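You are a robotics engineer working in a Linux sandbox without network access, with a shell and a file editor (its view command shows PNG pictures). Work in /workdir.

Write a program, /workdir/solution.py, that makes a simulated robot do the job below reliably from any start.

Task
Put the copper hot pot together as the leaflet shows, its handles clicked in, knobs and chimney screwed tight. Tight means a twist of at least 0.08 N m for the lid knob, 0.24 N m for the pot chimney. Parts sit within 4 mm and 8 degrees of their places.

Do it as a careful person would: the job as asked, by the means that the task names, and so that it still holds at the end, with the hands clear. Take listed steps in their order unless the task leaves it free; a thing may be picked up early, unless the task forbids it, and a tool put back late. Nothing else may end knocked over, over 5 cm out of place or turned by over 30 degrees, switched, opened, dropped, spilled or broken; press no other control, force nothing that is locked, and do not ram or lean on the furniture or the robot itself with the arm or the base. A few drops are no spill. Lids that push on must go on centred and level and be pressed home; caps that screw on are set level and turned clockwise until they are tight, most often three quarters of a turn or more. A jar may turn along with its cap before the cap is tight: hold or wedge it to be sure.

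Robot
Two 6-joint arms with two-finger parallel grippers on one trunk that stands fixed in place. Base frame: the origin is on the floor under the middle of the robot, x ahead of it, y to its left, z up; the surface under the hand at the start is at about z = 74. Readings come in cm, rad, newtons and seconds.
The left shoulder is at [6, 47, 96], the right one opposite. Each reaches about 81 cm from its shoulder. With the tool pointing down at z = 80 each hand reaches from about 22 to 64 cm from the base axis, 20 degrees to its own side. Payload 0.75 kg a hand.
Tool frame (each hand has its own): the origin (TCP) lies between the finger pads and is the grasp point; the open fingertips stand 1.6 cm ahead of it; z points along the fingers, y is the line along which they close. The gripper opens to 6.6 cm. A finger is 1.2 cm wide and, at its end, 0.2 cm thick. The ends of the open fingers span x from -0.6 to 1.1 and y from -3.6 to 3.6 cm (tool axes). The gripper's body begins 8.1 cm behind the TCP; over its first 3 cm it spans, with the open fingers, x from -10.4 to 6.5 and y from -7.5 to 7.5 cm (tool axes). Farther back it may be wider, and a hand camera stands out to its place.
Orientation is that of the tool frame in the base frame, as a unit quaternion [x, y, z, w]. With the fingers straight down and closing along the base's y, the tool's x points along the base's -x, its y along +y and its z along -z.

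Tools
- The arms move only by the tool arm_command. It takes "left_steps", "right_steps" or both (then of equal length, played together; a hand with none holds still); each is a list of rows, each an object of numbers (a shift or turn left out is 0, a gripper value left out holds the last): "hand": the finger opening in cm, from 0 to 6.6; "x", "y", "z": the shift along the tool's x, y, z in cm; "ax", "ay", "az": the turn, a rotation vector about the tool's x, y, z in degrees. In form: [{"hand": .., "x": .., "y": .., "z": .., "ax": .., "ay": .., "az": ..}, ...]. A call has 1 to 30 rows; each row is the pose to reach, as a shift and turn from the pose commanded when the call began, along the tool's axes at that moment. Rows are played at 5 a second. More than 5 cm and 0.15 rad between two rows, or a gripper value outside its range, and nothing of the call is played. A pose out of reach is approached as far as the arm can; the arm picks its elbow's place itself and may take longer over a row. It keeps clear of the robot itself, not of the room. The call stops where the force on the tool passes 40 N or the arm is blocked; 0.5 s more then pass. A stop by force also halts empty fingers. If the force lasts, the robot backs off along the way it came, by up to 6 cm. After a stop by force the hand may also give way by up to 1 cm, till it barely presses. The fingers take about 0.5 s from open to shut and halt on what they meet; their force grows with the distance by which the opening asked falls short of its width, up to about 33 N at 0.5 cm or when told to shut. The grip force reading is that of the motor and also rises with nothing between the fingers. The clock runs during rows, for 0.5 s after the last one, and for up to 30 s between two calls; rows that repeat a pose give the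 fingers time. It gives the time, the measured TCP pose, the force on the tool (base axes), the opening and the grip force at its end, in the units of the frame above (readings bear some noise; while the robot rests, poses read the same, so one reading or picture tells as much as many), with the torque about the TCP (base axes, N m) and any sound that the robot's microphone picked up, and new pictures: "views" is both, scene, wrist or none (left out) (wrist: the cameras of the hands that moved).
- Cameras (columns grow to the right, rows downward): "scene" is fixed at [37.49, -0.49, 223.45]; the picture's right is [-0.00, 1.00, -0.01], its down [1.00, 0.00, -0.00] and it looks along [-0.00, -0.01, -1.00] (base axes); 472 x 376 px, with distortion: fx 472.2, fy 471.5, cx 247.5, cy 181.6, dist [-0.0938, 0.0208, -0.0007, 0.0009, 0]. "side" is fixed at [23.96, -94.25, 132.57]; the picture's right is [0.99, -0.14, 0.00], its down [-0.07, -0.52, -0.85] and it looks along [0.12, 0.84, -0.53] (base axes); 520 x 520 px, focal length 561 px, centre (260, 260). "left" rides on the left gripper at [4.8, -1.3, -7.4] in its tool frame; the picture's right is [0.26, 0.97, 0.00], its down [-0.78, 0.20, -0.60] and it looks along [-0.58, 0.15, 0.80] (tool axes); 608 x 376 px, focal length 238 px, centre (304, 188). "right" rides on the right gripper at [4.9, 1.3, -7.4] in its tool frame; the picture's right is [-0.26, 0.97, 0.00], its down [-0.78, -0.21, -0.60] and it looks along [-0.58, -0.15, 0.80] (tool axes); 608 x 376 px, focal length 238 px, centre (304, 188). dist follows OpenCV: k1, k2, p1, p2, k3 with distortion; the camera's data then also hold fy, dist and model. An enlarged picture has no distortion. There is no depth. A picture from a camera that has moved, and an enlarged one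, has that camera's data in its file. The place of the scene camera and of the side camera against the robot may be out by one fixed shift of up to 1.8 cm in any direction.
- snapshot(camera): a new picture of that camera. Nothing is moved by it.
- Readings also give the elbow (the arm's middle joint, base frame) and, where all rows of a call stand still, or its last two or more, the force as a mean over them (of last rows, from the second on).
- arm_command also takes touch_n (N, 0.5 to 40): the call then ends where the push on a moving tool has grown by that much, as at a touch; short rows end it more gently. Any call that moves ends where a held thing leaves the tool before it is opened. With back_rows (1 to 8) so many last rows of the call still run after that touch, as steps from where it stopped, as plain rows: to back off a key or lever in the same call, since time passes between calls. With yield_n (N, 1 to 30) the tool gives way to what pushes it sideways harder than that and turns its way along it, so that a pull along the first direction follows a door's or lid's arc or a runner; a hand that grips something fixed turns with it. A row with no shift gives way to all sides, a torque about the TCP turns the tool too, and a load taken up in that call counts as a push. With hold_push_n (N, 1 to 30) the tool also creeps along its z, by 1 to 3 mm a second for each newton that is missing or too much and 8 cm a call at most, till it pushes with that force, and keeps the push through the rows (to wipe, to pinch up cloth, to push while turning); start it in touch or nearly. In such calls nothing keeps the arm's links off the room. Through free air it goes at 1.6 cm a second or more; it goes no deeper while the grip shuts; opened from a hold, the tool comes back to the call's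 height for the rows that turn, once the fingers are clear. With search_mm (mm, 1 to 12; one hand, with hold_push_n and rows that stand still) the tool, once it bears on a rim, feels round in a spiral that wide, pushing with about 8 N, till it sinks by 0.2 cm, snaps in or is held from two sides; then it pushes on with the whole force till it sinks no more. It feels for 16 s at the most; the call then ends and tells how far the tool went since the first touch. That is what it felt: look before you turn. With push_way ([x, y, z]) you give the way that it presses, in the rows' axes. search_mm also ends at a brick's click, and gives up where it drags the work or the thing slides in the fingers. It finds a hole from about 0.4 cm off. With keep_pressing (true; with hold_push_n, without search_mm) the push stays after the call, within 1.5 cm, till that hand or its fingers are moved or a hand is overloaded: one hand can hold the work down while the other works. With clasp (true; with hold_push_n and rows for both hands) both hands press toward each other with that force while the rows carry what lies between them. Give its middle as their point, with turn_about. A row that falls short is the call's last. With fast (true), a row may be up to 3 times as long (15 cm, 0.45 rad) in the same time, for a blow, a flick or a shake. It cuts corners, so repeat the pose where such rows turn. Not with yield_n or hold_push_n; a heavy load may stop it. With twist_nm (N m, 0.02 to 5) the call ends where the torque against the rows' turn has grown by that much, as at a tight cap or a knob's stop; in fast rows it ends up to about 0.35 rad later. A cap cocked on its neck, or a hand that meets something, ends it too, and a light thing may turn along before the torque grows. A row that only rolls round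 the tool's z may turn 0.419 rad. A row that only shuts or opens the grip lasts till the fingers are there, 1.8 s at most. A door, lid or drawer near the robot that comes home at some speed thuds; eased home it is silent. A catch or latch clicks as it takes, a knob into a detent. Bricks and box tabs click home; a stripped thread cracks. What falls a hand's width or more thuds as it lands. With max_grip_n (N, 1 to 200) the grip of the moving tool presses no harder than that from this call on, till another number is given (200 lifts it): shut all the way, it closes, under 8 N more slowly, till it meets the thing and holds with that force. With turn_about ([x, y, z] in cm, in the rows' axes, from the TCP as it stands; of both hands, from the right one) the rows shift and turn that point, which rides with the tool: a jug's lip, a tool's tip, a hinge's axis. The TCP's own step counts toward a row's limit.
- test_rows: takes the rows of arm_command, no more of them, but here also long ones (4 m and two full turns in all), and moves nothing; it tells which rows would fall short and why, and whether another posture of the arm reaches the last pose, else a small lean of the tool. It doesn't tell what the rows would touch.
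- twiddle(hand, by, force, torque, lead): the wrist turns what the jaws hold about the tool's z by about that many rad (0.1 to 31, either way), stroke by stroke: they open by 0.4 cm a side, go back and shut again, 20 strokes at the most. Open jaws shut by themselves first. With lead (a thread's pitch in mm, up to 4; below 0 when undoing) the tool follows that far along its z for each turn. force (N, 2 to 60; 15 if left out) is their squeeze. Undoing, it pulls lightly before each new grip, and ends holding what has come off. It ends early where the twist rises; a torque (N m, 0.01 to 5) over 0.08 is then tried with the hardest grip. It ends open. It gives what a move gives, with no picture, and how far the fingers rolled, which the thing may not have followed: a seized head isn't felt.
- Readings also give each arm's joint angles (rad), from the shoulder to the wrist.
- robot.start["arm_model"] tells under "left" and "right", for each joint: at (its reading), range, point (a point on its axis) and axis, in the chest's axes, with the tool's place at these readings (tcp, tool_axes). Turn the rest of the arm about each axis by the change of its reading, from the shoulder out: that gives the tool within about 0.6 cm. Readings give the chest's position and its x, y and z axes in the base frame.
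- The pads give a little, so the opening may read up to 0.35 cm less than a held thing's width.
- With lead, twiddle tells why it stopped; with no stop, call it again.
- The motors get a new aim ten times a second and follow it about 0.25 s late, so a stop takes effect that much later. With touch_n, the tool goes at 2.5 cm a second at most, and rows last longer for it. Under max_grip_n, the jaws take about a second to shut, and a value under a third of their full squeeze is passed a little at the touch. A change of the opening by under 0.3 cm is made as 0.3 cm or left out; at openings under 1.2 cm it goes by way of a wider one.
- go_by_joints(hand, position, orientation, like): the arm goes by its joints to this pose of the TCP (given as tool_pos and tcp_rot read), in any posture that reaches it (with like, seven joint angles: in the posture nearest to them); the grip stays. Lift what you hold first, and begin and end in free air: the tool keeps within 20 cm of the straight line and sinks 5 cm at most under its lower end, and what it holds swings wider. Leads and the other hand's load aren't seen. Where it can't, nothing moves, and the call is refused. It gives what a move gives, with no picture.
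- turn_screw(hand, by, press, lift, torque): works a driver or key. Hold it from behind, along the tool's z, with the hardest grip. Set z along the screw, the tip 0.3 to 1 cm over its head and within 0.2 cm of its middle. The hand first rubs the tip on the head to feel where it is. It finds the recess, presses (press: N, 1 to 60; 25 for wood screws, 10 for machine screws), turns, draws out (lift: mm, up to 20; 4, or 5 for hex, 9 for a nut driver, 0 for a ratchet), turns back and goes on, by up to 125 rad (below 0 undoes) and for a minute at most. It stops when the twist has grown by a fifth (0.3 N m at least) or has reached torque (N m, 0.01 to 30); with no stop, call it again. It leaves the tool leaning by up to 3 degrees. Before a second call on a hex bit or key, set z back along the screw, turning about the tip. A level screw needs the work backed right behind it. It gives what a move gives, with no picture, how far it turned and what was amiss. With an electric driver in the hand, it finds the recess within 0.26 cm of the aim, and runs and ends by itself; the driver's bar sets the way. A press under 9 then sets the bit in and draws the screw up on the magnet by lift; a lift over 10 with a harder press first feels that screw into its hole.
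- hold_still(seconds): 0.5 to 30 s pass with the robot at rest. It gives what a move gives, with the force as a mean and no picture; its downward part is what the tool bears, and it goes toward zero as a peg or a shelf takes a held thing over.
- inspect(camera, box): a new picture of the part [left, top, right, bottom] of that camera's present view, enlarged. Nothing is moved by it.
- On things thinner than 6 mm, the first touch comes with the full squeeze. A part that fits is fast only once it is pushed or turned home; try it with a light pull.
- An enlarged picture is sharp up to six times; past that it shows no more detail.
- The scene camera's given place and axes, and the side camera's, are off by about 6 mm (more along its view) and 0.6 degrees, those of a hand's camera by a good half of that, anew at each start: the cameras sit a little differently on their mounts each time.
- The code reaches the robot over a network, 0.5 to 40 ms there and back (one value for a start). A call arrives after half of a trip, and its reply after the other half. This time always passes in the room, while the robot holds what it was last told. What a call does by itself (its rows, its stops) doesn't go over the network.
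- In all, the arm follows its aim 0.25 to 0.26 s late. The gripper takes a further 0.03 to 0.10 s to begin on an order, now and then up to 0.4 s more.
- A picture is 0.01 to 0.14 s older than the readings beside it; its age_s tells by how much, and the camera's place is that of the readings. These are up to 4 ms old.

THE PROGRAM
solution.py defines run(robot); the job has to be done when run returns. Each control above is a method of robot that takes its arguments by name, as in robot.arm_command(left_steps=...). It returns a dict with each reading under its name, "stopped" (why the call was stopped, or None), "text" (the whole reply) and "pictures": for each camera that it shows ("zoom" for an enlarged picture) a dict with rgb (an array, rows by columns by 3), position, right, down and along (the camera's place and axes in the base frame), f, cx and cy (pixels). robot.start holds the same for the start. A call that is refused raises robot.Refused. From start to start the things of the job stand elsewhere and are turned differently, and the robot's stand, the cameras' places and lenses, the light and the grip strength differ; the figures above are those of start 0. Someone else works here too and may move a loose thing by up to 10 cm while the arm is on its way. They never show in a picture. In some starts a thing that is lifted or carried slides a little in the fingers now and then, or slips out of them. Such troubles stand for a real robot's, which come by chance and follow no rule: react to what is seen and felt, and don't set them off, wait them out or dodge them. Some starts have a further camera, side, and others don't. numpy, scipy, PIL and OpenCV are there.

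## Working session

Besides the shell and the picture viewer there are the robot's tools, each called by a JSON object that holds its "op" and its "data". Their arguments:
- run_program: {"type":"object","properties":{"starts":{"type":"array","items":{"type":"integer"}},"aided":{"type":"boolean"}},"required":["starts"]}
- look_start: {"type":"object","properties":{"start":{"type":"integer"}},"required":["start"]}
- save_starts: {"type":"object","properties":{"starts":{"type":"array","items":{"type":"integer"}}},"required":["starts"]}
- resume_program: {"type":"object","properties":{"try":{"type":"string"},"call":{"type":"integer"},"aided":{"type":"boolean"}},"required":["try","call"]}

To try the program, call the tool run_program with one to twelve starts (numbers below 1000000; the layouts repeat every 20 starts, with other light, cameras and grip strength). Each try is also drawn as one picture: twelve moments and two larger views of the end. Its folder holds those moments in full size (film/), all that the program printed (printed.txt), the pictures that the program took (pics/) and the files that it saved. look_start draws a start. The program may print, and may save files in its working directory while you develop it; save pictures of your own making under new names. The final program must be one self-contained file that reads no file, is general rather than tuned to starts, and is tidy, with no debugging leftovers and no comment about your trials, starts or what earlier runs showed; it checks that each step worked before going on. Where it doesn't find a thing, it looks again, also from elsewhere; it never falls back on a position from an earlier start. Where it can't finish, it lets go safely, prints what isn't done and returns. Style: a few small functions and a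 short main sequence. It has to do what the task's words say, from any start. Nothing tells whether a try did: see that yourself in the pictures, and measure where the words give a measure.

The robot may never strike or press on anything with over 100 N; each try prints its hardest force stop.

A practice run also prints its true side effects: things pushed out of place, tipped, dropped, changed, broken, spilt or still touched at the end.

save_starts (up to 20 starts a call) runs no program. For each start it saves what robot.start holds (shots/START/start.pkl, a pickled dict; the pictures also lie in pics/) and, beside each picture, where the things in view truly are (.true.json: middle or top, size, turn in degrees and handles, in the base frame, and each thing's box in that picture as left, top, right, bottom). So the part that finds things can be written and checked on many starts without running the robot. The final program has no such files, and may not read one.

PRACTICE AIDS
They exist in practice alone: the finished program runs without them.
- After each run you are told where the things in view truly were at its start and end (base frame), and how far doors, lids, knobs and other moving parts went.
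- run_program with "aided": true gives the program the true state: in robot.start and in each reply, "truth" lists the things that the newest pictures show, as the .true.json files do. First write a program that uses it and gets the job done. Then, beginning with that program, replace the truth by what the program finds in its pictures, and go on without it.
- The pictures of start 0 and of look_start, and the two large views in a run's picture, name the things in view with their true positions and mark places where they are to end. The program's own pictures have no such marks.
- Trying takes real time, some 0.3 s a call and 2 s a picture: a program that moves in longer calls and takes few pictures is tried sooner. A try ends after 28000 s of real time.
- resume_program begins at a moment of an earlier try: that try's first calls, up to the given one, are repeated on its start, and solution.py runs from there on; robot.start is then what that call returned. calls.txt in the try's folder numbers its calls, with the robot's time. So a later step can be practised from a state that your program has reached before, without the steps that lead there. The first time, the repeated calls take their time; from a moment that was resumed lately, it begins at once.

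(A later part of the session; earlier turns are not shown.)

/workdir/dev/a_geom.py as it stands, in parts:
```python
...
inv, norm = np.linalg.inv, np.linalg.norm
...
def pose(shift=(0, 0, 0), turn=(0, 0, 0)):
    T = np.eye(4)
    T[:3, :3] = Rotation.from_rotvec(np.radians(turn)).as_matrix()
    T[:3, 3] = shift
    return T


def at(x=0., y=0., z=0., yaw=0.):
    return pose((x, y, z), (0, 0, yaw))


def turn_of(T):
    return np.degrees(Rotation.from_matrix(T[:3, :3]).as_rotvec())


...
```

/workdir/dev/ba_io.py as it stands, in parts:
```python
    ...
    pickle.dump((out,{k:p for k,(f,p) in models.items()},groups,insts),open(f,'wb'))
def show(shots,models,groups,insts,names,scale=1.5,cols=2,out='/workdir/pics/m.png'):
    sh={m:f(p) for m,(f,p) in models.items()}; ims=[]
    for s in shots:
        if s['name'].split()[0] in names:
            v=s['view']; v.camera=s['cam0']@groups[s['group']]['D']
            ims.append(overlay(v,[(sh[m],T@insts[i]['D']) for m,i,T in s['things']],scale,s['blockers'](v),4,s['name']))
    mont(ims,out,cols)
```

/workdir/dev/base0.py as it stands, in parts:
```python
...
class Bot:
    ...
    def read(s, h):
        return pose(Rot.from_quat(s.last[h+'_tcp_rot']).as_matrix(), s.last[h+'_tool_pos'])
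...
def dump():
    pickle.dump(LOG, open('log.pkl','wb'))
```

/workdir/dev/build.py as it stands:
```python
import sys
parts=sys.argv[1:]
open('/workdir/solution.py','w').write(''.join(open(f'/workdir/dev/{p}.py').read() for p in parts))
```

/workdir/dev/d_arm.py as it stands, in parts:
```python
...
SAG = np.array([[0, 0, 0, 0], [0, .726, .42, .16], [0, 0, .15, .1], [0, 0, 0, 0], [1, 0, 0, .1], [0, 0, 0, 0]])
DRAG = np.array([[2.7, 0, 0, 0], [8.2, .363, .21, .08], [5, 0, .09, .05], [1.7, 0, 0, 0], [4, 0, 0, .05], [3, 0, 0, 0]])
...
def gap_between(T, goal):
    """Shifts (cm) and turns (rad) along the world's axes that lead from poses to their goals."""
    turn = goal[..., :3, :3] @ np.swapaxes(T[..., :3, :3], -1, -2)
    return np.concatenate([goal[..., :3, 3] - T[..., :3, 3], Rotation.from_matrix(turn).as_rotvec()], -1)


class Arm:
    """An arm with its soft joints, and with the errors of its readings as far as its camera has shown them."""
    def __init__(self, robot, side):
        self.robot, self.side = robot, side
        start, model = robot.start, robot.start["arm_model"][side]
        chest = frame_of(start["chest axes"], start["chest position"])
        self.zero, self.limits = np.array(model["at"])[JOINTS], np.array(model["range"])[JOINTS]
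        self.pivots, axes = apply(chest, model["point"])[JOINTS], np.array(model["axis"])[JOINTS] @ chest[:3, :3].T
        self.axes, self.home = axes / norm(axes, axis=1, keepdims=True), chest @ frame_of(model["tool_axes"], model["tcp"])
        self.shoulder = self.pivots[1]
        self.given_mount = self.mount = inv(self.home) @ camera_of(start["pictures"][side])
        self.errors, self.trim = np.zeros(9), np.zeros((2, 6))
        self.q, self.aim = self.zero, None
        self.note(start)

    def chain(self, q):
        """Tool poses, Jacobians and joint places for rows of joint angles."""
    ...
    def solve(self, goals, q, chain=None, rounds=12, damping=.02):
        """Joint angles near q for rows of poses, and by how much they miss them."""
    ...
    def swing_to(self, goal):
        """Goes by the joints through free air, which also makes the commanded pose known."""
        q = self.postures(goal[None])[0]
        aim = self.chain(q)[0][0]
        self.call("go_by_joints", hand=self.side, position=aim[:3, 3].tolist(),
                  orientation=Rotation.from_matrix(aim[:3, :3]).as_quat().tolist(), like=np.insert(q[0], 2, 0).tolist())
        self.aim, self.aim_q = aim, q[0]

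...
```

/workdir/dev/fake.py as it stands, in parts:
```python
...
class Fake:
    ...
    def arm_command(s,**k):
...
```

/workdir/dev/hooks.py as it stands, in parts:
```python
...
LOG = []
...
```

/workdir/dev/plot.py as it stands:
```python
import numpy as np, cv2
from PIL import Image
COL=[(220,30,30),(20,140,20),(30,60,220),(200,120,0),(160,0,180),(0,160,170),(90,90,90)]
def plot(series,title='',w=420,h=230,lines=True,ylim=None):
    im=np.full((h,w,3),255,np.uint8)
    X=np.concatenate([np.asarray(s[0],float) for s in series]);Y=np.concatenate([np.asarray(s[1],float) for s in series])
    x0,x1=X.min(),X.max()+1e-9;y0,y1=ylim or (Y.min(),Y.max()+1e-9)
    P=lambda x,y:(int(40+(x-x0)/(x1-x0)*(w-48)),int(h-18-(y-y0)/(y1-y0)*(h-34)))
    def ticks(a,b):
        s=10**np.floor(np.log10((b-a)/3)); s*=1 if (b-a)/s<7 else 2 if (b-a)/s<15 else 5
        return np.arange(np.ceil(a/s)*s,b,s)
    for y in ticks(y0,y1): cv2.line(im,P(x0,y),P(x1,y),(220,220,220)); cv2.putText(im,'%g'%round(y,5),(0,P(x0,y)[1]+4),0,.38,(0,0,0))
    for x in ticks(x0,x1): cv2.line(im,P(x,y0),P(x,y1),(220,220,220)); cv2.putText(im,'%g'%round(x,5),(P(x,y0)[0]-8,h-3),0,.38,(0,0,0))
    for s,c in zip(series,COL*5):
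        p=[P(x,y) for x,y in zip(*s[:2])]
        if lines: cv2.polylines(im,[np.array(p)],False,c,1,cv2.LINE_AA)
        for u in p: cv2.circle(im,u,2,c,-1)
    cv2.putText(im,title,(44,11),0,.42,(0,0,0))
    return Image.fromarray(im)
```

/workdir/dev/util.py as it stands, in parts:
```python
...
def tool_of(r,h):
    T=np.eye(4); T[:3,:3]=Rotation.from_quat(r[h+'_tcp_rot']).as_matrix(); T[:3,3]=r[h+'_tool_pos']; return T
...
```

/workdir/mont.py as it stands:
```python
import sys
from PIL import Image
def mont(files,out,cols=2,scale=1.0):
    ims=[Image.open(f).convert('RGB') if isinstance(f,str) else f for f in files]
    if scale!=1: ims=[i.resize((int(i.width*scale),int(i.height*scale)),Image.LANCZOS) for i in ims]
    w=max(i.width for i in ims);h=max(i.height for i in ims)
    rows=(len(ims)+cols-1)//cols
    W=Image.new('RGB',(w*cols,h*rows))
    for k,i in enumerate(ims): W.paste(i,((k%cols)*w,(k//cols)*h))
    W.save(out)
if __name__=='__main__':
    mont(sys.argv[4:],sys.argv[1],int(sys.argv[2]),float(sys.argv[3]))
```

```bash
cd /workdir && cat >> dev/util.py <<'E'
exec(open('/workdir/dev/d_arm.py').read())
def load(run):
    L=pickle.load(open(f'/workdir/runs/{run}/log.pkl','rb'))
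    for l in L:
        for p in (l.get('reply',{}).get('pictures') or {}).values():
            if p['rgb'].ndim<3: p['rgb']=cv2.imdecode(p['rgb'],1)
    return L
class Stub:
    def __init__(s,start): s.start=start
E
cat runs/007_start*/printed.txt; python3 - <<'E'
import sys
sys.path.insert(0,'dev')
from util import *
for s in (0,1,4):
    L=load(f'007_start{s}')
    line=''
    for l in L:
        if l['tag']=='follow': line+=' '+str(np.round((l['tool']-l['G'])[:3,3]*10,1)).replace('  ',' ')
        if l['tag']=='reach':
            if s<2: print(s,l['side'],'%.2f'%(l['miss']*10),line[:200])
            line=''
L=load('007_start0')
ims=[Image.fromarray(p['rgb']) for l in L[1:] for c,p in (l.get('reply',{}).get('pictures') or {}).items() if c in('left','right')]
mont(ims,'pics/m.png',5,.5)
E
```

```text
0 right 1.05  [-1.2 -2.4 0.2] [ 0.5 -1.8 1. ] [-2.2 -0. -2.1] [0.2 0.2 1.4] [-1.8 -0.3 -2.3] [0.6 0.8 1.1]
0 right 0.20  [-0.4 0.5 0.4] [-0.1 0.1 0.5]
0 right 0.54  [0. 0.6 0.3] [-0.1 0.9 0.9] [0. 0.5 0.5]
0 right 0.16  [-1.4 0.4 -2.7] [-0.1 0.1 0.3]
0 right 0.21  [ 0.9 1.2 -1.2] [0.6 0.6 1.3] [-0.1 -0.2 -0.1]
0 right 0.62  [0.1 0.5 0.5] [-0.6 0.8 -1.2] [-0.1 -0.2 1.9]
0 right 0.26  [-0.1 -0.2 -0.3]
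0 right 0.53  [-96.4 -64.4  9.9] [ 0.4 -0. -1. ] [-0.  0.5 -0. ] [ 1.3 -0.5 -0.1] [ 1.1 -0.7 -0. ] [ 0.4 -0.3 -0.1] [ 0.1 -0.5 0.1]
0 right 1.08  [-0.6 0.4 0.5] [ 0.3 0.1 -1.1] [-1.  0.2 -0.9]
0 right 0.36  [-0.2 -0.2 -2.5] [-0.7 0.8 -0.8] [-0. -0.4 -0.2]
0 right 0.70  [ 0.4 0.4 -0.5] [0.2 0.6 1.4] [-0.9 -0.8 -2.5] [-0.4 -0.1 0.2] [0.2 0.6 0.6] [-0.3 -0.5 -0.9]
0 right 0.20  [-0.1 0.1 0.5]
0 right 0.22  [ 1.1 -1.4 0.2] [ 0.1 -0.4 -0.1] [-0.2 0.9 0.2] [-0.2 -0.6 -0.1] [ 0. -0.2 0.1]
0 left 0.20  [-1.2 1. -1.7] [-2.3 0.3 -0.8] [ 0.1 0.5 -0.2] [ 0.1 -0.2 0.1]
0 left 0.37  [ 1. -0.5 0.5] [-0.8 -0.2 -0.2] [ 0.8 -0.4 -0.3] [1.1 0.3 0.2] [0.4 0.2 0.7] [0.3 0.1 0.5]
0 left 1.08  [-0.8 -0.7 0.2] [-0.4 -0.7 -0.1] [-0.9 0.6 -0.9]
0 left 0.28  [-0.2 0.2 0. ]
0 left 1.03  [ 0.4 -0.3 0.4] [ 0.5 -0.3 1.4] [0.1 1.1 0.2] [-0.3 -0.3 0.4] [-0.8 -1.1 -0.9] [-1. -0.3 -0.1]
0 left 0.38  [1.2 1. 0.1] [-0.2 -0.2 -1.1] [ 0.1 -0.3 -0.7]
0 left 0.16  [ 0.1 -0.7 0.6] [ 0.7 -0.5 0.3] [0.6 0. 0.5] [-1.2 0.9 -1.2] [-0.  0.1 0.2]
0 left 0.79  [1.2 0.7 3.4] [ 0.2 -0.2 1.1] [-0.7 1. -3.6] [ 0.7 -0.  4.6] [ 0.2 0.5 -0.6] [ 0.1 0.6 -1.7]
0 left 1.27  [ 0.3 0. -1.7] [-0.7 0.5 -1.1] [ 1.9 -0.8 3.9] [-1.1 0.3 -1.2] [2. 0.6 4.6] [ 0.8 -0.4 3.1]
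1 right 0.37  [ 0.5 -0.9 -0.9] [-0.1 -0.9 -1.2] [-0.4 -0.2 -0.3] [ 0.1 -0.3 0.8]
1 right 0.61  [-2. -1.4 0.4] [ 0. -0.9 0.4] [0.2 0.4 0.1] [-0.5 0.3 0.2] [-0.5 -0.2 0. ] [-0.5 -0.3 -0.8]
1 right 0.46  [-0.7 0.2 0.3] [ 0.1 -0.4 0.3] [ 0.4 -0.  0.4]
1 right 1.15  [-2.6 1.6 -0.1] [-0.8 1.8 -0.8] [1.8 1.7 2.1] [-1.5 -1.2 -3. ] [1.4 0.3 3.1] [ 1.1 -0.4 -0.1]
1 right 1.17  [ 0.1 2.1 -0.6] [-0.3 0.6 -0.4] [ 0.7 -0.4 0.1] [0.2 0.8 0.3] [ 0.3 -0.1 -1.1] [-0.4 -1.1 0.2]
1 right 1.02  [1.5 0.2 0.4] [ 1.2 0.2 -0. ] [1. 0.2 0.1]
1 right 0.87  [0. 1.5 0.5] [-1.4 0.4 -0.5] [-1.2 0.4 -0.2] [0.5 0.5 0.5] [-0.7 -0.9 -0.5] [-0.6 -0.7 -0.3]
1 right 1.01  [-228.2 -27.  14. ] [ 3.3 -2.6 2.1] [ 2.3 -1.6 2.2] [0.7 0.4 0.9] [-1.6 -0.1 -1.9] [-1.6 -0.2 -1.7] [-1. -0. -0.9]
1 right 2.22  [-1.3 -0.7 -0.6] [ 1.2 1.4 -0.5] [-1.8 -1.3 0. ]
1 right 2.35  [-0.6 1.2 0.2] [-0.6 0.2 0.8] [ 1. -0.  1.1] [-1.6 -0.3 -1.9] [0.7 0.7 2.5] [-2. -0.9 -2.9]
1 right 1.02  [-0.1 0.6 0.5] [0.3 0.7 2.2] [0.4 0.1 1.3] [-0.4 0.3 1.4] [-1. -0.3 -1.6] [0.8 0.7 0.2]
1 right 0.31  [-0.1 0.3 -0.2]
1 right 1.05  [2.4 0.5 0.1] [1.9 0.8 0.2] [-1.  0.4 0.2] [ 1.5 0.6 -2.2] [-1. -1.1 -1.1] [-0.9 -0.5 -0.3]
1 left 0.28  [-0.3 -1. -0.1] [ 0.2 -0.2 -0. ]
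1 left 1.72  [-2.4 -0.4 -1.2] [-1.3 -0.7 -0.2] [0.9 1. 0.5] [ 0.3 0.5 -1.6] [ 0.4 -0.9 0.7] [1.1 1.3 0.4]
1 left 0.38  [-0.4 1.  0.7] [ 0.  0.4 -0.2]
1 left 1.27  [ 0.8 0.7 -2.1] [0.2 0.6 3.1] [-0.5 0.7 2.2] [-0.9 -0.2 0.1] [-0.9 0.5 -2.1] [ 1.2 -0.3 0.5]
1 left 0.93  [-0.8 0.3 -1. ] [-0.3 0.2 -0.9] [-0.3 -0.5 -0.7] [ 2. -0.5 2.5] [ 0.3 -0.4 -2.9] [ 0.9 -0.1 0.2]
1 left 1.40  [-2.7 -0.5 -0.6] [-2.2 -0.5 -0.7] [-1.3 0.6 -0.3]
1 left 0.55  [1.8 1. 0.3] [0. 0.5 0. ] [-1.2 -0. -0.7] [ 1.6 -0.4 1.7] [ 0.7 -0.1 -0.9] [-0.5 -0.  0.7]
1 left 0.82  [ 1.6 -3.5 -1.7] [ 1.3 -2.2 -0. ] [ 0.1 -0.4 0.7] [-0.6 -0.4 -1.1] [1. 0.6 1.1] [-0.3 -0.5 1.8]
1 left 1.92  [-0.2 0.8 0.8] [ 0.7 1. -0. ] [-1.1 2.1 -3.8] [-0.  1.4 -2.8] [-0. -0.4 0.9] [-0.5 1.6 -3.1]
```

View /workdir/pics/m.png

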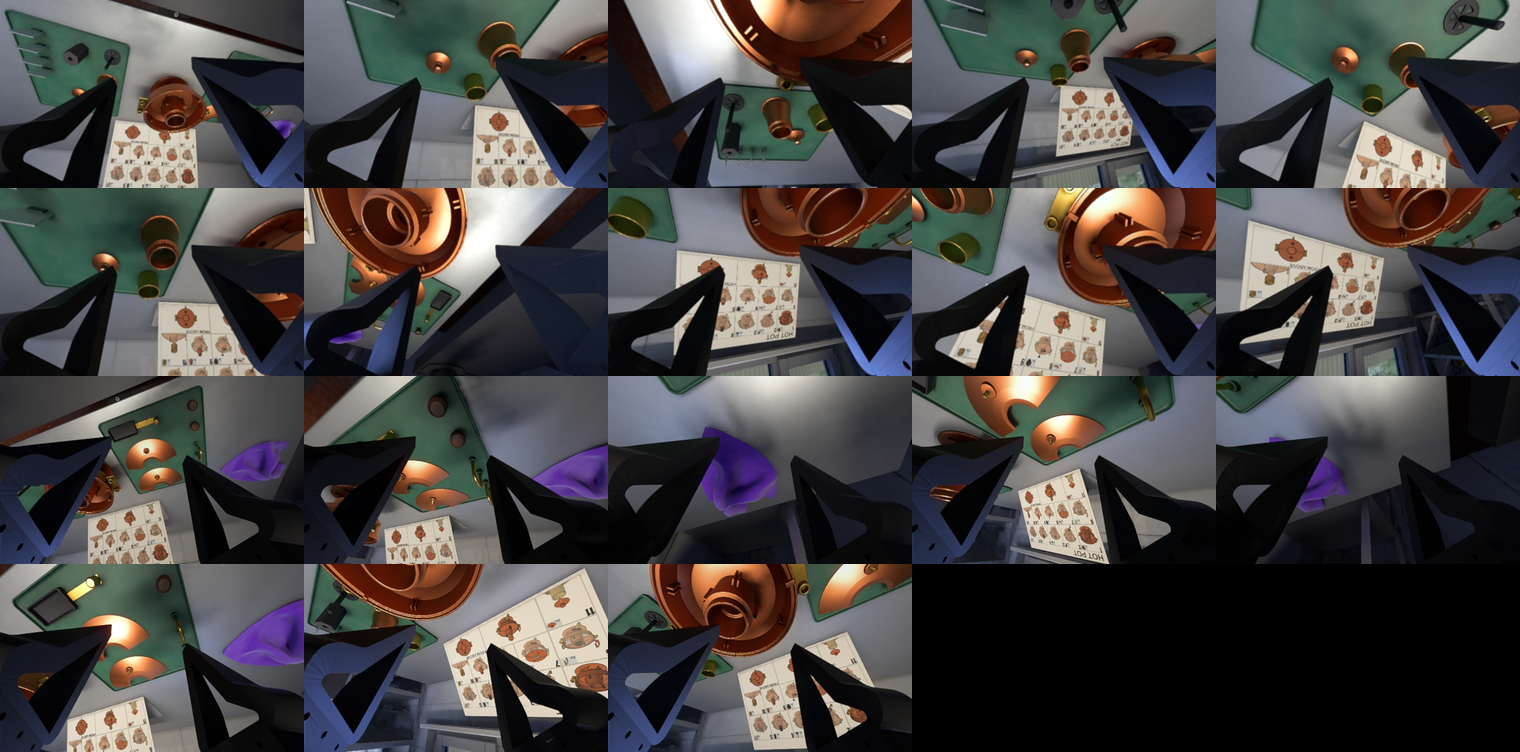

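```bash
cd /workdir && cat > dev/t7.py <<'E'
import sys,glob
sys.path.insert(0,'dev')
from util import *
from plot import plot
R=[]
for run in sorted(glob.glob('runs/007_*')):
    L=load(run[5:]); A={h:Arm(Stub(L[0]['reply']),h) for h in('left','right')}
    prev={}
    for l in L:
        if run.endswith('t0') and l.get('reply',{}).get('truth'):
            print([ (l['n'],t['centre'][:2]) for t in l['reply']['truth'] if t['name']=='copper hot pot'],end=' ')
        if l['tag']=='follow':
            a=A[l['side']]; q=l['q'][None]; T,J,pl=a.chain(q); out=np.cross(J[:,3:,1],(0,0,1))
            st=np.stack([pl[:,1],pl[:,2],pl[:,4],T[:,:3,3]],1); reach=np.r_[1,(np.diff(st,axis=1)*out[:,None]).sum(2)[0]]
            p=prev.get(l['side'])
            if p is not None: R.append(dict(reach=reach,q=l['q'],q0=p['q'],goal=l['goal'],aim=l['aim'],aim0=p['aim'],way=l['way'],way0=p['way'],J=J[0]))
            prev[l['side']]=l
R={k:np.array([r[k] for r in R]) for k in R[0]}
pickle.dump(R,open('dev/lagdata.pkl','wb'))
print(len(R['q']))
err=(R['q']-R['aim'])*1000; mv=(R['q']-R['q0'])*1000; want=(R['goal']-R['q0'])*1000
ims=[]
for j in range(6):
    big=abs(want[:,j])>20
    X=np.c_[R['reach'],-R['way'][:,j:j+1]*R['reach']]
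    c=np.linalg.solve(X[big].T@X[big]+np.eye(8)*1,X[big].T@err[big,j])
    print(j,big.sum(),'sag',np.round(c[:4],3).tolist(),'drag',np.round(c[4:],3).tolist(),'rms',np.std(err[big,j]-X[big]@c).round(2))
    sag=R['reach']@c[:4]; drag=R['reach']@c[4:]
    push=((R['aim']-R['q0'])[:,j]*1000+sag); push=push-np.clip(push,-drag,drag)*(1 if j in(1,2) else 0)
    k=abs(want[:,j])<20; rev=R['way'][:,j]*R['way0'][:,j]<0
    ims.append(plot([(push[k&~rev],mv[k&~rev,j]),(push[k&rev],mv[k&rev,j])],f'j{j} moved vs push (green: reversal)',560,400,lines=False))
mont(ims,'pics/m.png',3,1)
E
python3 dev/t7.py
```

```text
[(0, [44.5, -8.0])] [(1, [44.5, -8.0])] [(2, [44.5, -8.0])] [(3, [44.5, -8.0])] [(4, [44.5, -8.0])] [(5, [44.5, -8.0])] [(6, [44.5, -8.0])] [(7, [44.5, -8.0])] [(8, [44.5, -8.0])] [(9, [44.5, -8.0])] [(10, [44.5, -8.0])] [(11, [44.5, -8.0])] [(12, [44.5, -8.0])] [(13, [44.5, -8.0])] [(14, [44.5, -8.0])] [(15, [44.5, -8.0])] [(16, [44.5, -8.0])] [(17, [44.5, -8.0])] [(18, [44.5, -8.0])] [(19, [44.5, -8.0])] [(20, [44.5, -8.0])] [(21, [44.5, -8.0])] [(22, [44.5, -8.0])] [(23, [44.5, -8.0])] [(24, [44.5, -8.0])] [(25, [44.5, -8.0])] [(26, [44.5, -8.0])] [(27, [44.5, -8.0])] [(28, [44.5, -8.0])] [(29, [44.5, -8.0])] [(30, [44.5, -8.0])] [(31, [44.5, -8.0])] [(32, [44.5, -8.0])] [(33, [44.5, -8.0])] [(34, [44.5, -8.0])] [(35, [44.5, -8.0])] [(36, [44.5, -8.0])] [(37, [44.5, -8.0])] [(38, [44.5, -8.0])] [(39, [44.5, -8.0])] [(40, [44.5, -8.0])] [(41, [44.5, -8.0])] [(42, [44.5, -8.0])] [(43, [44.5, -8.0])] [(44, [44.5, -8.0])] [(45, [44.5, -8.0])] [(46, [44.5, -8.0])] [(47, [44.5, -8.0])] [(48, [39.2, -6.4])] [(49, [39.2, -6.4])] [(50, [39.2, -6.4])] [(51, [39.2, -6.4])] [(52, [39.2, -6.4])] [(53, [39.2, -6.4])] [(54, [39.2, -6.4])] [(55, [39.2, -6.4])] [(56, [39.2, -6.4])]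 [(57, [39.2, -6.4])] [(58, [39.2, -6.4])] [(59, [39.2, -6.4])] [(60, [39.2, -6.4])] [(61, [39.2, -6.4])] [(62, [39.2, -6.4])] [(63, [39.2, -6.4])] [(64, [39.2, -6.4])] [(65, [39.2, -6.4])] [(66, [39.2, -6.4])] [(67, [39.2, -6.4])] [(68, [39.2, -6.4])] [(69, [39.2, -6.4])] [(70, [39.2, -6.4])] [(71, [39.2, -6.4])] [(72, [39.2, -6.4])] [(73, [39.2, -6.4])] [(74, [39.2, -6.4])] [(75, [39.2, -6.4])] [(76, [39.2, -6.4])] [(77, [39.2, -6.4])] [(78, [39.2, -6.4])] [(79, [39.2, -6.4])] [(80, [39.2, -6.4])] [(81, [39.2, -6.4])] [(82, [39.2, -6.4])] [(83, [39.2, -6.4])] [(84, [39.2, -6.4])] [(85, [39.2, -6.4])] [(86, [39.2, -6.4])] [(87, [39.2, -6.4])] [(88, [39.2, -6.4])] [(89, [39.2, -6.4])] [(90, [39.2, -6.4])] [(91, [39.2, -6.4])] [(92, [39.2, -6.4])] [(93, [39.2, -6.4])] [(94, [39.2, -6.4])] [(95, [39.2, -6.4])] [(96, [39.2, -6.4])] [(97, [39.2, -6.4])] [(98, [39.2, -6.4])] [(99, [39.2, -6.4])] [(100, [39.2, -6.4])] [(101, [39.2, -6.4])] [(102, [39.2, -6.4])] [(103, [39.2, -6.4])] [(104, [39.2, -6.4])] [(105, [39.2, -6.4])] [(106, [39.2, -6.4])] [(107, [39.2, -6.4])] [(108, [39.2, -6.4])] [(109, [39.2, -6.4])] [(110, [39.2, -6.4])] [(111, [39.2, -6.4])] [(112, [39.2, -6.4])] [(113, [39.2, -6.4])] [(114, [39.2, -6.4])] [(115, [39.2, -6.4])] [(116, [39.2, -6.4])] [(117, [39.2, -6.4])] 761
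0 123 sag [1.859, 0.119, -0.132, 0.013] drag [1.996, -0.008, 0.019, 0.048] rms 2.6
1 131 sag [3.428, 0.738, 0.224, 0.258] drag [3.749, 0.194, 0.394, 0.26] rms 3.61
2 155 sag [-2.102, -0.216, 0.428, -0.012] drag [-0.385, -0.184, 0.347, 0.162] rms 6.16
3 101 sag [0.706, -0.01, -0.038, 0.041] drag [-2.645, -0.071, 0.188, 0.273] rms 3.48
4 186 sag [1.779, 0.146, -0.146, 0.132] drag [-0.368, -0.087, 0.183, 0.196] rms 4.62
5 130 sag [-1.598, 0.05, 0.039, -0.046] drag [-0.872, -0.125, 0.238, 0.062] rms 4.44
```

View /workdir/pics/m.png

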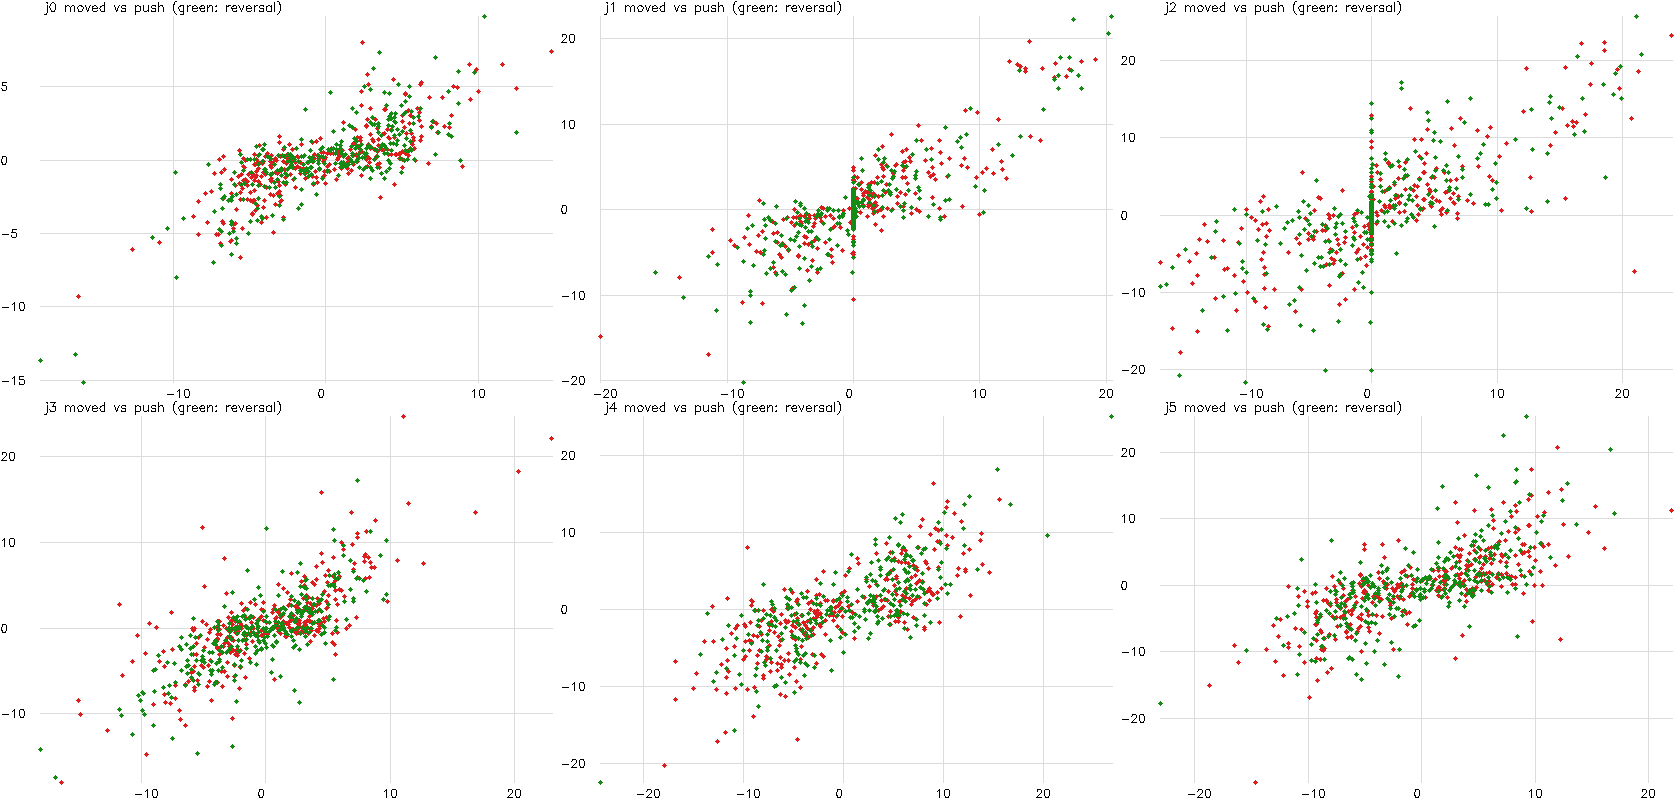

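```bash
cd /workdir && python3 - <<'E'
import pickle,sys
sys.path.insert(0,'dev')
from util import *
from kin0 import *
from plot import plot
L=load('007_start0')
for l in L:
    if l['n'] in (46,47,48,49) and 'reply' in l and 'right_tool_pos' in l['reply']: print(l['n'],l['reply']['right_tool_pos'],l['reply']['right_ft_force'])
ims=[]
for s,h in ((0,'left'),(16,'left'),(16,'right')):
    L=pickle.load(open(f'runs/006_start{s}/log.pkl','rb'))
    E=[];Q=[]
    for l in L[3:66]:
        r=l['reply']; T=tool_of(r,h); C=l['cmd'][h]
        E.append(gap_between(C,T)*[10,10,10,1000,1000,1000]); Q.append(np.r_[r[h+'_tcp_rot'],Rotation.from_matrix(C[:3,:3]).as_quat(canonical=False)])
    E=np.array(E);Q=np.array(Q); n=np.arange(len(E))
    ims.append(plot([(n,E[:,k]) for k in range(3)],'pos',560,300)); ims.append(plot([(n,E[:,k]) for k in range(3,6)],'rot',560,300))
    Q[:,:4]*=np.sign(Q[:,1:2]); Q[:,4:]*=np.sign(Q[:,5:6])
    ims.append(plot([(n,Q[:,k]*1000) for k in (0,2,3,4,6,7)],'quat read/cmd',560,300))
mont(ims,'pics/m.png',3,1)
E
```

```text
46 [35.91, -11.84, 96.02] [-2.5, -2.2, 2.5]
47 [35.78, -11.83, 96.04] [-6.6, -9.7, -3.4]
48 [41.82, -15.86, 95.05] [9.5, 10.4, -1.0]
49 [41.77, -15.76, 95.22] [3.1, 2.3, -7.0]
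```

View /workdir/pics/m.png

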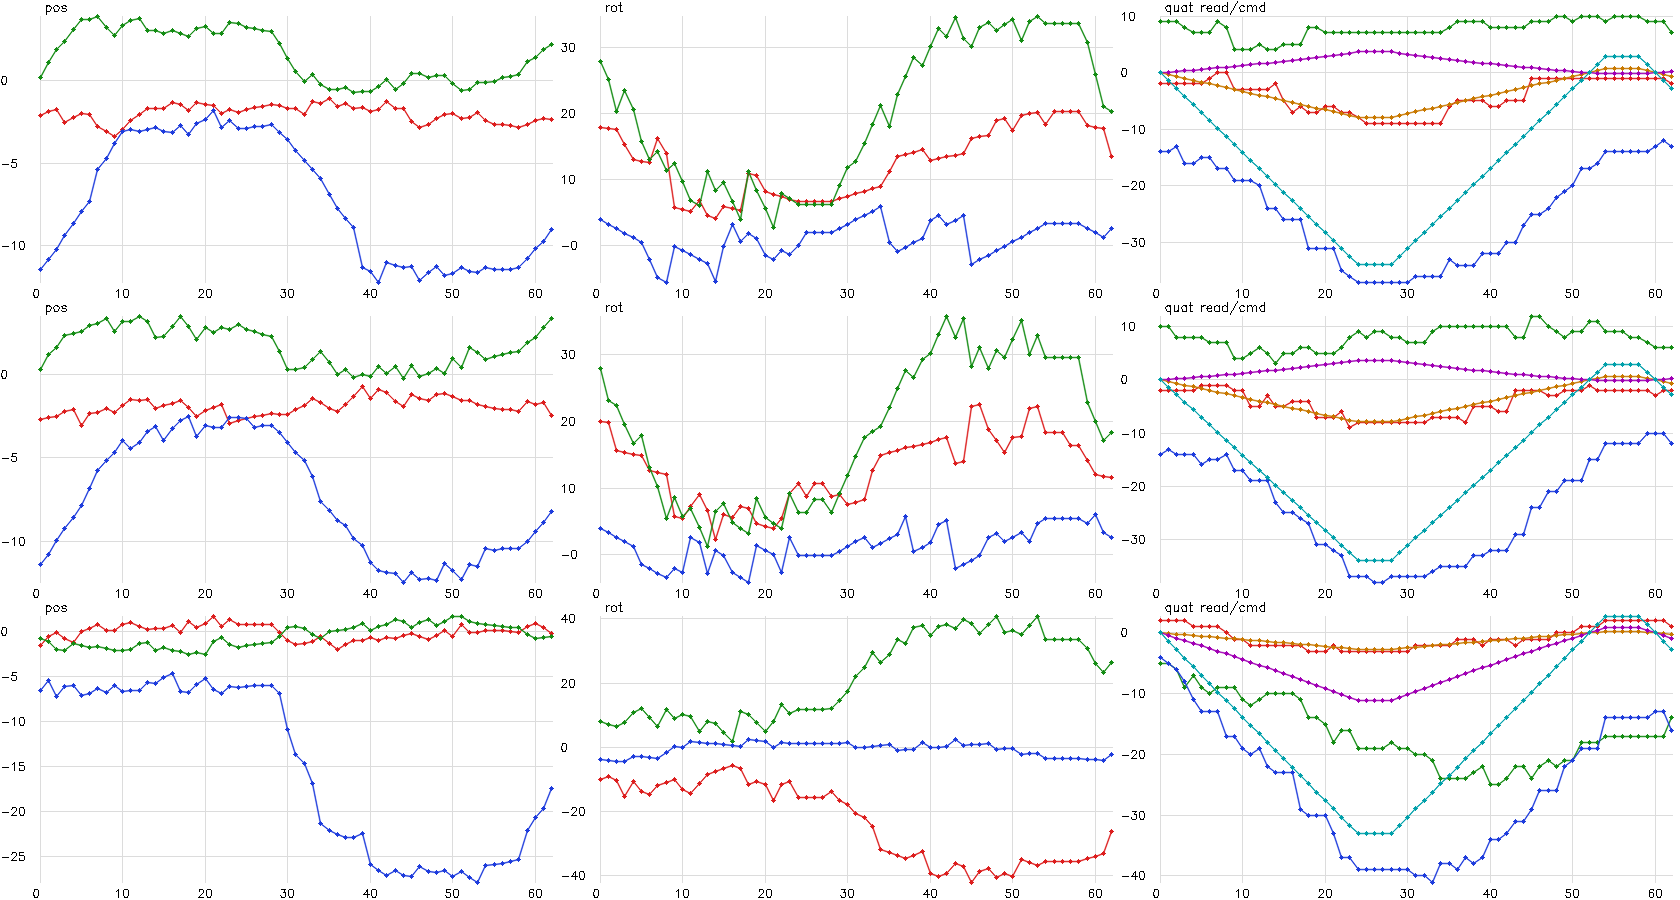

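```bash
cd /workdir && cat > dev/p_probe2.py <<'E'

def hand_pose(place, heading=0., pitch=0.):
    return at(*place, heading) @ pose(turn=(0, 180 - pitch, 0))

def run(robot):
    A = {s: Arm(robot, s) for s in ('left', 'right')}
    A['left'].swing_to(hand_pose((40, 47, 95), 0))
    A['right'].swing_to(hand_pose((40, -47, 95), 30))
    def both(tag, **k):
        robot.arm_command(left_steps=[k] * 3, right_steps=[k] * 3); LOG[-1]['tag'] = tag
    for ax, step, pre in (('az', .1, 3), ('ax', .1, 3), ('ay', .1, 4), ('y', .02, 1), ('x', -.02, -3), ('z', .02, 3)):
        both('pre', **{ax: pre})
        for i in range(18): both(ax, **{ax: step})
E
python3 dev/build.py a_geom b_shapes c_vision d_arm p_probe2 hooks
```

```text
(no output)
```

{"op": "run_program", "data": {"starts": [2]}}

```text
start 2: the program ran to its end; ended at 131 s after 116 calls; force stops 0; side effects: none; picture: runs/008_start2/film.png
truly, at the start (base frame, cm): copper hot pot middle [44.5, -13.0, 81.2], turned -90.0 degrees; ash pan middle [27.5, 11.5, 76.0], turned 180.0 degrees; fire grate middle [33.7, -33.1, 78.5], turned -87.0 degrees; charcoal stick middle [34.1, -42.1, 78.1], turned -87.0 degrees; broth divider middle [32.7, -54.3, 76.9], turned -87.0 degrees; broth divider middle [36.7, -54.1, 76.9], turned -87.0 degrees; broth divider middle [40.7, -54.0, 76.9], turned -87.0 degrees; broth divider middle [44.7, -53.8, 76.9], turned -87.0 degrees; half lid middle [37.5, 12.5, 75.9], turned -90.0 degrees; half lid middle [50.3, 12.5, 75.9], turned -90.0 degrees; draught pipe middle [55.3, -33.2, 76.9], turned -87.0 degrees; damper cap middle [52.7, -43.3, 76.1], turned -87.0 degrees; loop handle middle [42.0, 29.5, 77.3], turned -90.0 degrees; loop handle middle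 [51.0, 29.5, 77.3], turned -90.0 degrees; lid knob middle [27.0, 29.5, 75.7], turned -90.0 degrees; lid knob middle [33.0, 29.5, 75.7], turned -90.0 degrees
truly, at the end (base frame, cm): copper hot pot middle [44.5, -13.0, 81.2], turned -90.0 degrees; ash pan middle [27.5, 11.5, 76.0], turned 180.0 degrees; fire grate middle [33.7, -33.1, 78.5], turned -87.0 degrees; charcoal stick middle [34.1, -42.1, 78.1], turned -87.0 degrees; broth divider middle [32.7, -54.3, 76.9], turned -87.0 degrees; broth divider middle [36.7, -54.1, 76.9], turned -87.0 degrees; broth divider middle [40.7, -54.0, 76.9], turned -87.0 degrees; broth divider middle [44.7, -53.8, 76.9], turned -87.0 degrees; half lid middle [37.5, 12.5, 75.9], turned -90.0 degrees; half lid middle [50.3, 12.5, 75.9], turned -90.0 degrees; draught pipe middle [55.3, -33.2, 76.9], turned -87.0 degrees; damper cap middle [52.7, -43.3, 76.1], turned -87.0 degrees; loop handle middle [42.0, 29.5, 77.3], turned -90.0 degrees; loop handle middle [51.0, 29.5, 77.3], turned -90.0 degrees; lid knob middle [27.0, 29.5, 75.7], turned -90.0 degrees; lid knob middle [33.0, 29.5, 75.7], turned -90.0 degrees
```

```bash
cd /workdir && python3 - <<'E'
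import pickle,sys
sys.path.insert(0,'dev')
from util import *
from plot import plot
L=load('008_start2'); ims=[]
for h in('left','right'):
  for ax in ('az','ax','ay','y','x','z'):
    T=np.array([tool_of(l['reply'],h) for l in L if l['tag']==ax]); D=inv(T[0])@T
    E=np.array([np.r_[d[:3,3]*10,turn_of(d)*2] for d in D]); n=np.arange(len(E))
    ims.append(plot([(n,E[:,k]) for k in range(6)],f'{h} {ax}: x y z (mm), ax ay az (half deg)',420,280))
mont(ims,'pics/m.png',4,1)
E
```

```text
(no output)
```

View /workdir/pics/m.png

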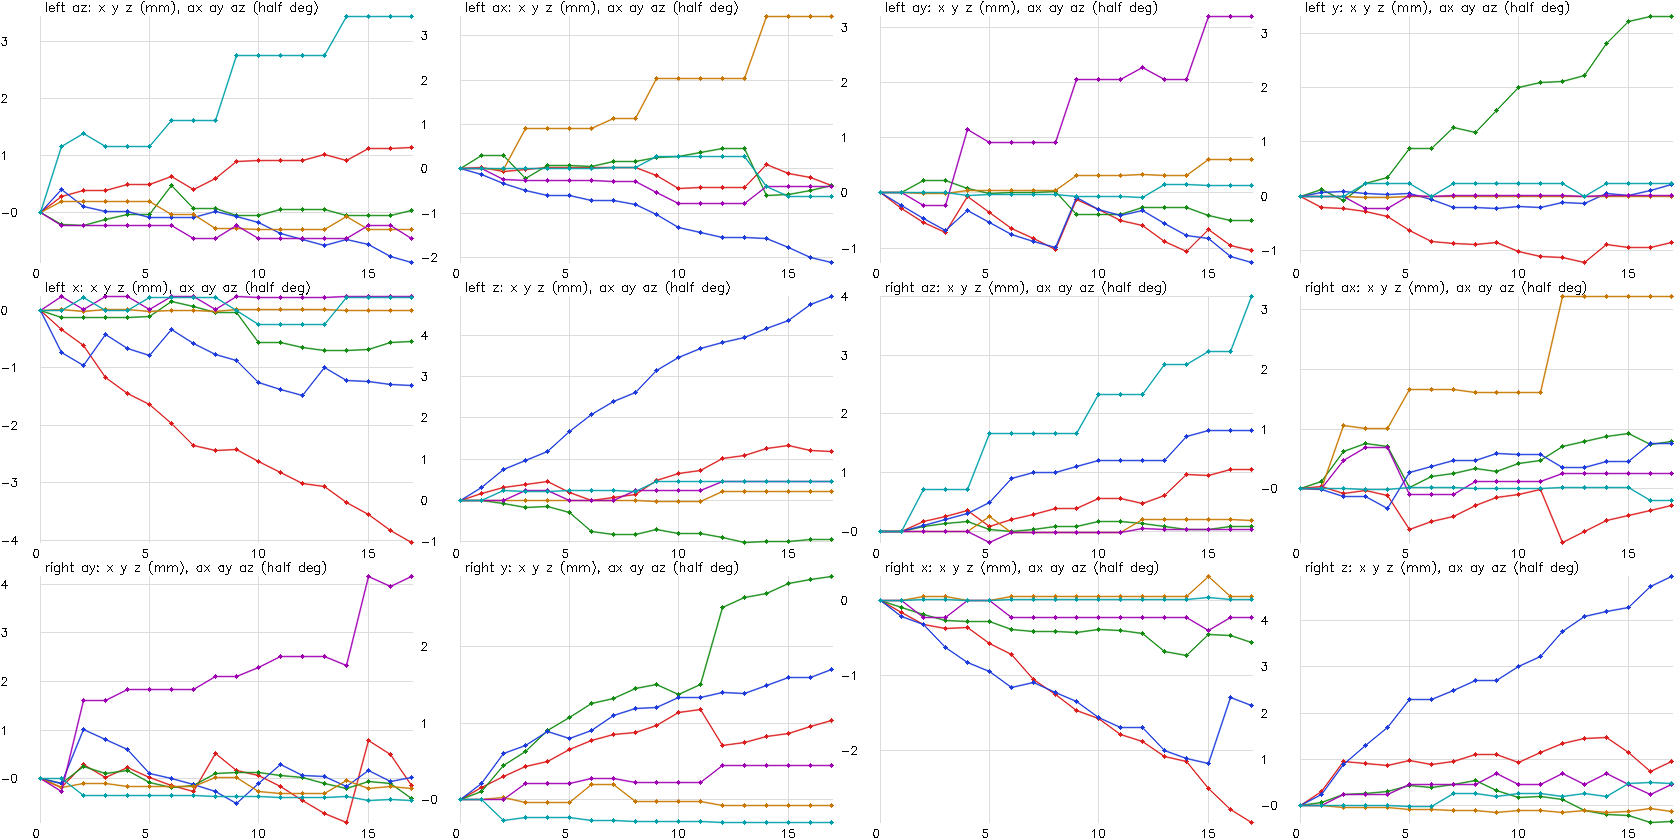

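```bash
cd /workdir && cat > dev/t8.py <<'E'
import sys
sys.path.insert(0,'dev')
from util import *
from scipy.optimize import least_squares
R=pickle.load(open('dev/lagdata.pkl','rb'))
keep=abs(R['q']-R['goal']).max(1)<.04
R={k:v[keep] for k,v in R.items()}
mask=np.array([[0,0,0,0],[1,1,1,1],[1,0,1,1],[0,0,0,0],[1,0,0,1],[0,0,0,0]],bool); maskd=mask.copy(); maskd[:,0]=True; maskd[3,3]=True
def unpack(x):
    S=np.zeros((6,4));D=np.zeros((6,4)); S[mask]=x[:mask.sum()]; D[maskd]=x[mask.sum():-12]; return S,D,x[-12:-6],x[-6:]
big=abs(R['goal']-R['q0'])>.02
def pred(x):
    S,D,soft,extra=unpack(x); sag=R['reach']@S.T/1000; drag=R['reach']@D.T/1000
    push=R['aim']+sag-R['q0']
    small=R['q0']+push-np.clip(push,-drag,drag)*(1-soft)
    return np.where(big,R['aim']+sag-R['way']*(drag+extra/1000),small)
def res(x): return (np.einsum('nij,nj->ni',R['J'],pred(x)-R['q'])*[10,10,10,100,100,100]).ravel()
x0=np.r_[SAG[mask],DRAG[maskd],np.zeros(12)]
print('before',res(x0).reshape(-1,6).std(0))
r=least_squares(lambda x:np.r_[res(x),(x-x0)*np.where(x0>.9,.3,3)],x0,loss='soft_l1')
S,D,soft,extra=unpack(r.x); print(np.round(S,3).tolist(),np.round(D,3).tolist(),soft,extra,sep='\n')
E=res(r.x).reshape(-1,6); b=big.any(1); print('big',E[b].std(0),'small',E[~b].std(0))
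bend=R['q'][:,2]
for lo,hi in((.3,.9),(.9,1.2),(1.2,1.6),(1.6,3)):
    k=(bend>lo)&(bend<hi); print(lo,hi,k.sum(),E[k].std(0))
E
python3 dev/t8.py
```

```text
before [0.8  0.76 1.34 0.29 0.31 0.26]
[[0.0, 0.0, 0.0, 0.0], [0.08, 0.523, 0.464, 0.266], [0.036, 0.0, 0.256, -0.084], [0.0, 0.0, 0.0, 0.0], [-0.568, 0.0, 0.0, 0.274], [0.0, 0.0, 0.0, 0.0]]
[[4.734, 0.0, 0.0, 0.0], [9.04, 0.299, 0.209, 0.141], [11.088, 0.0, -0.033, 0.006], [1.772, 0.0, 0.0, 0.006], [3.865, 0.0, 0.0, 0.033], [3.696, 0.0, 0.0, 0.0]]
[0.3  0.06 0.29 0.21 0.44 0.27]
[-1.8  -1.41 -3.09 -0.03 -0.2  -0.01]
big [0.82 0.86 1.18 0.24 0.26 0.26] small [0.65 0.59 1.   0.26 0.28 0.25]
0.3 0.9 112 [0.79 0.73 1.5  0.31 0.3  0.21]
0.9 1.2 126 [0.69 0.63 1.42 0.31 0.28 0.22]
1.2 1.6 106 [0.6  0.67 0.95 0.25 0.28 0.29]
1.6 3 417 [0.69 0.66 0.75 0.21 0.26 0.26]
```

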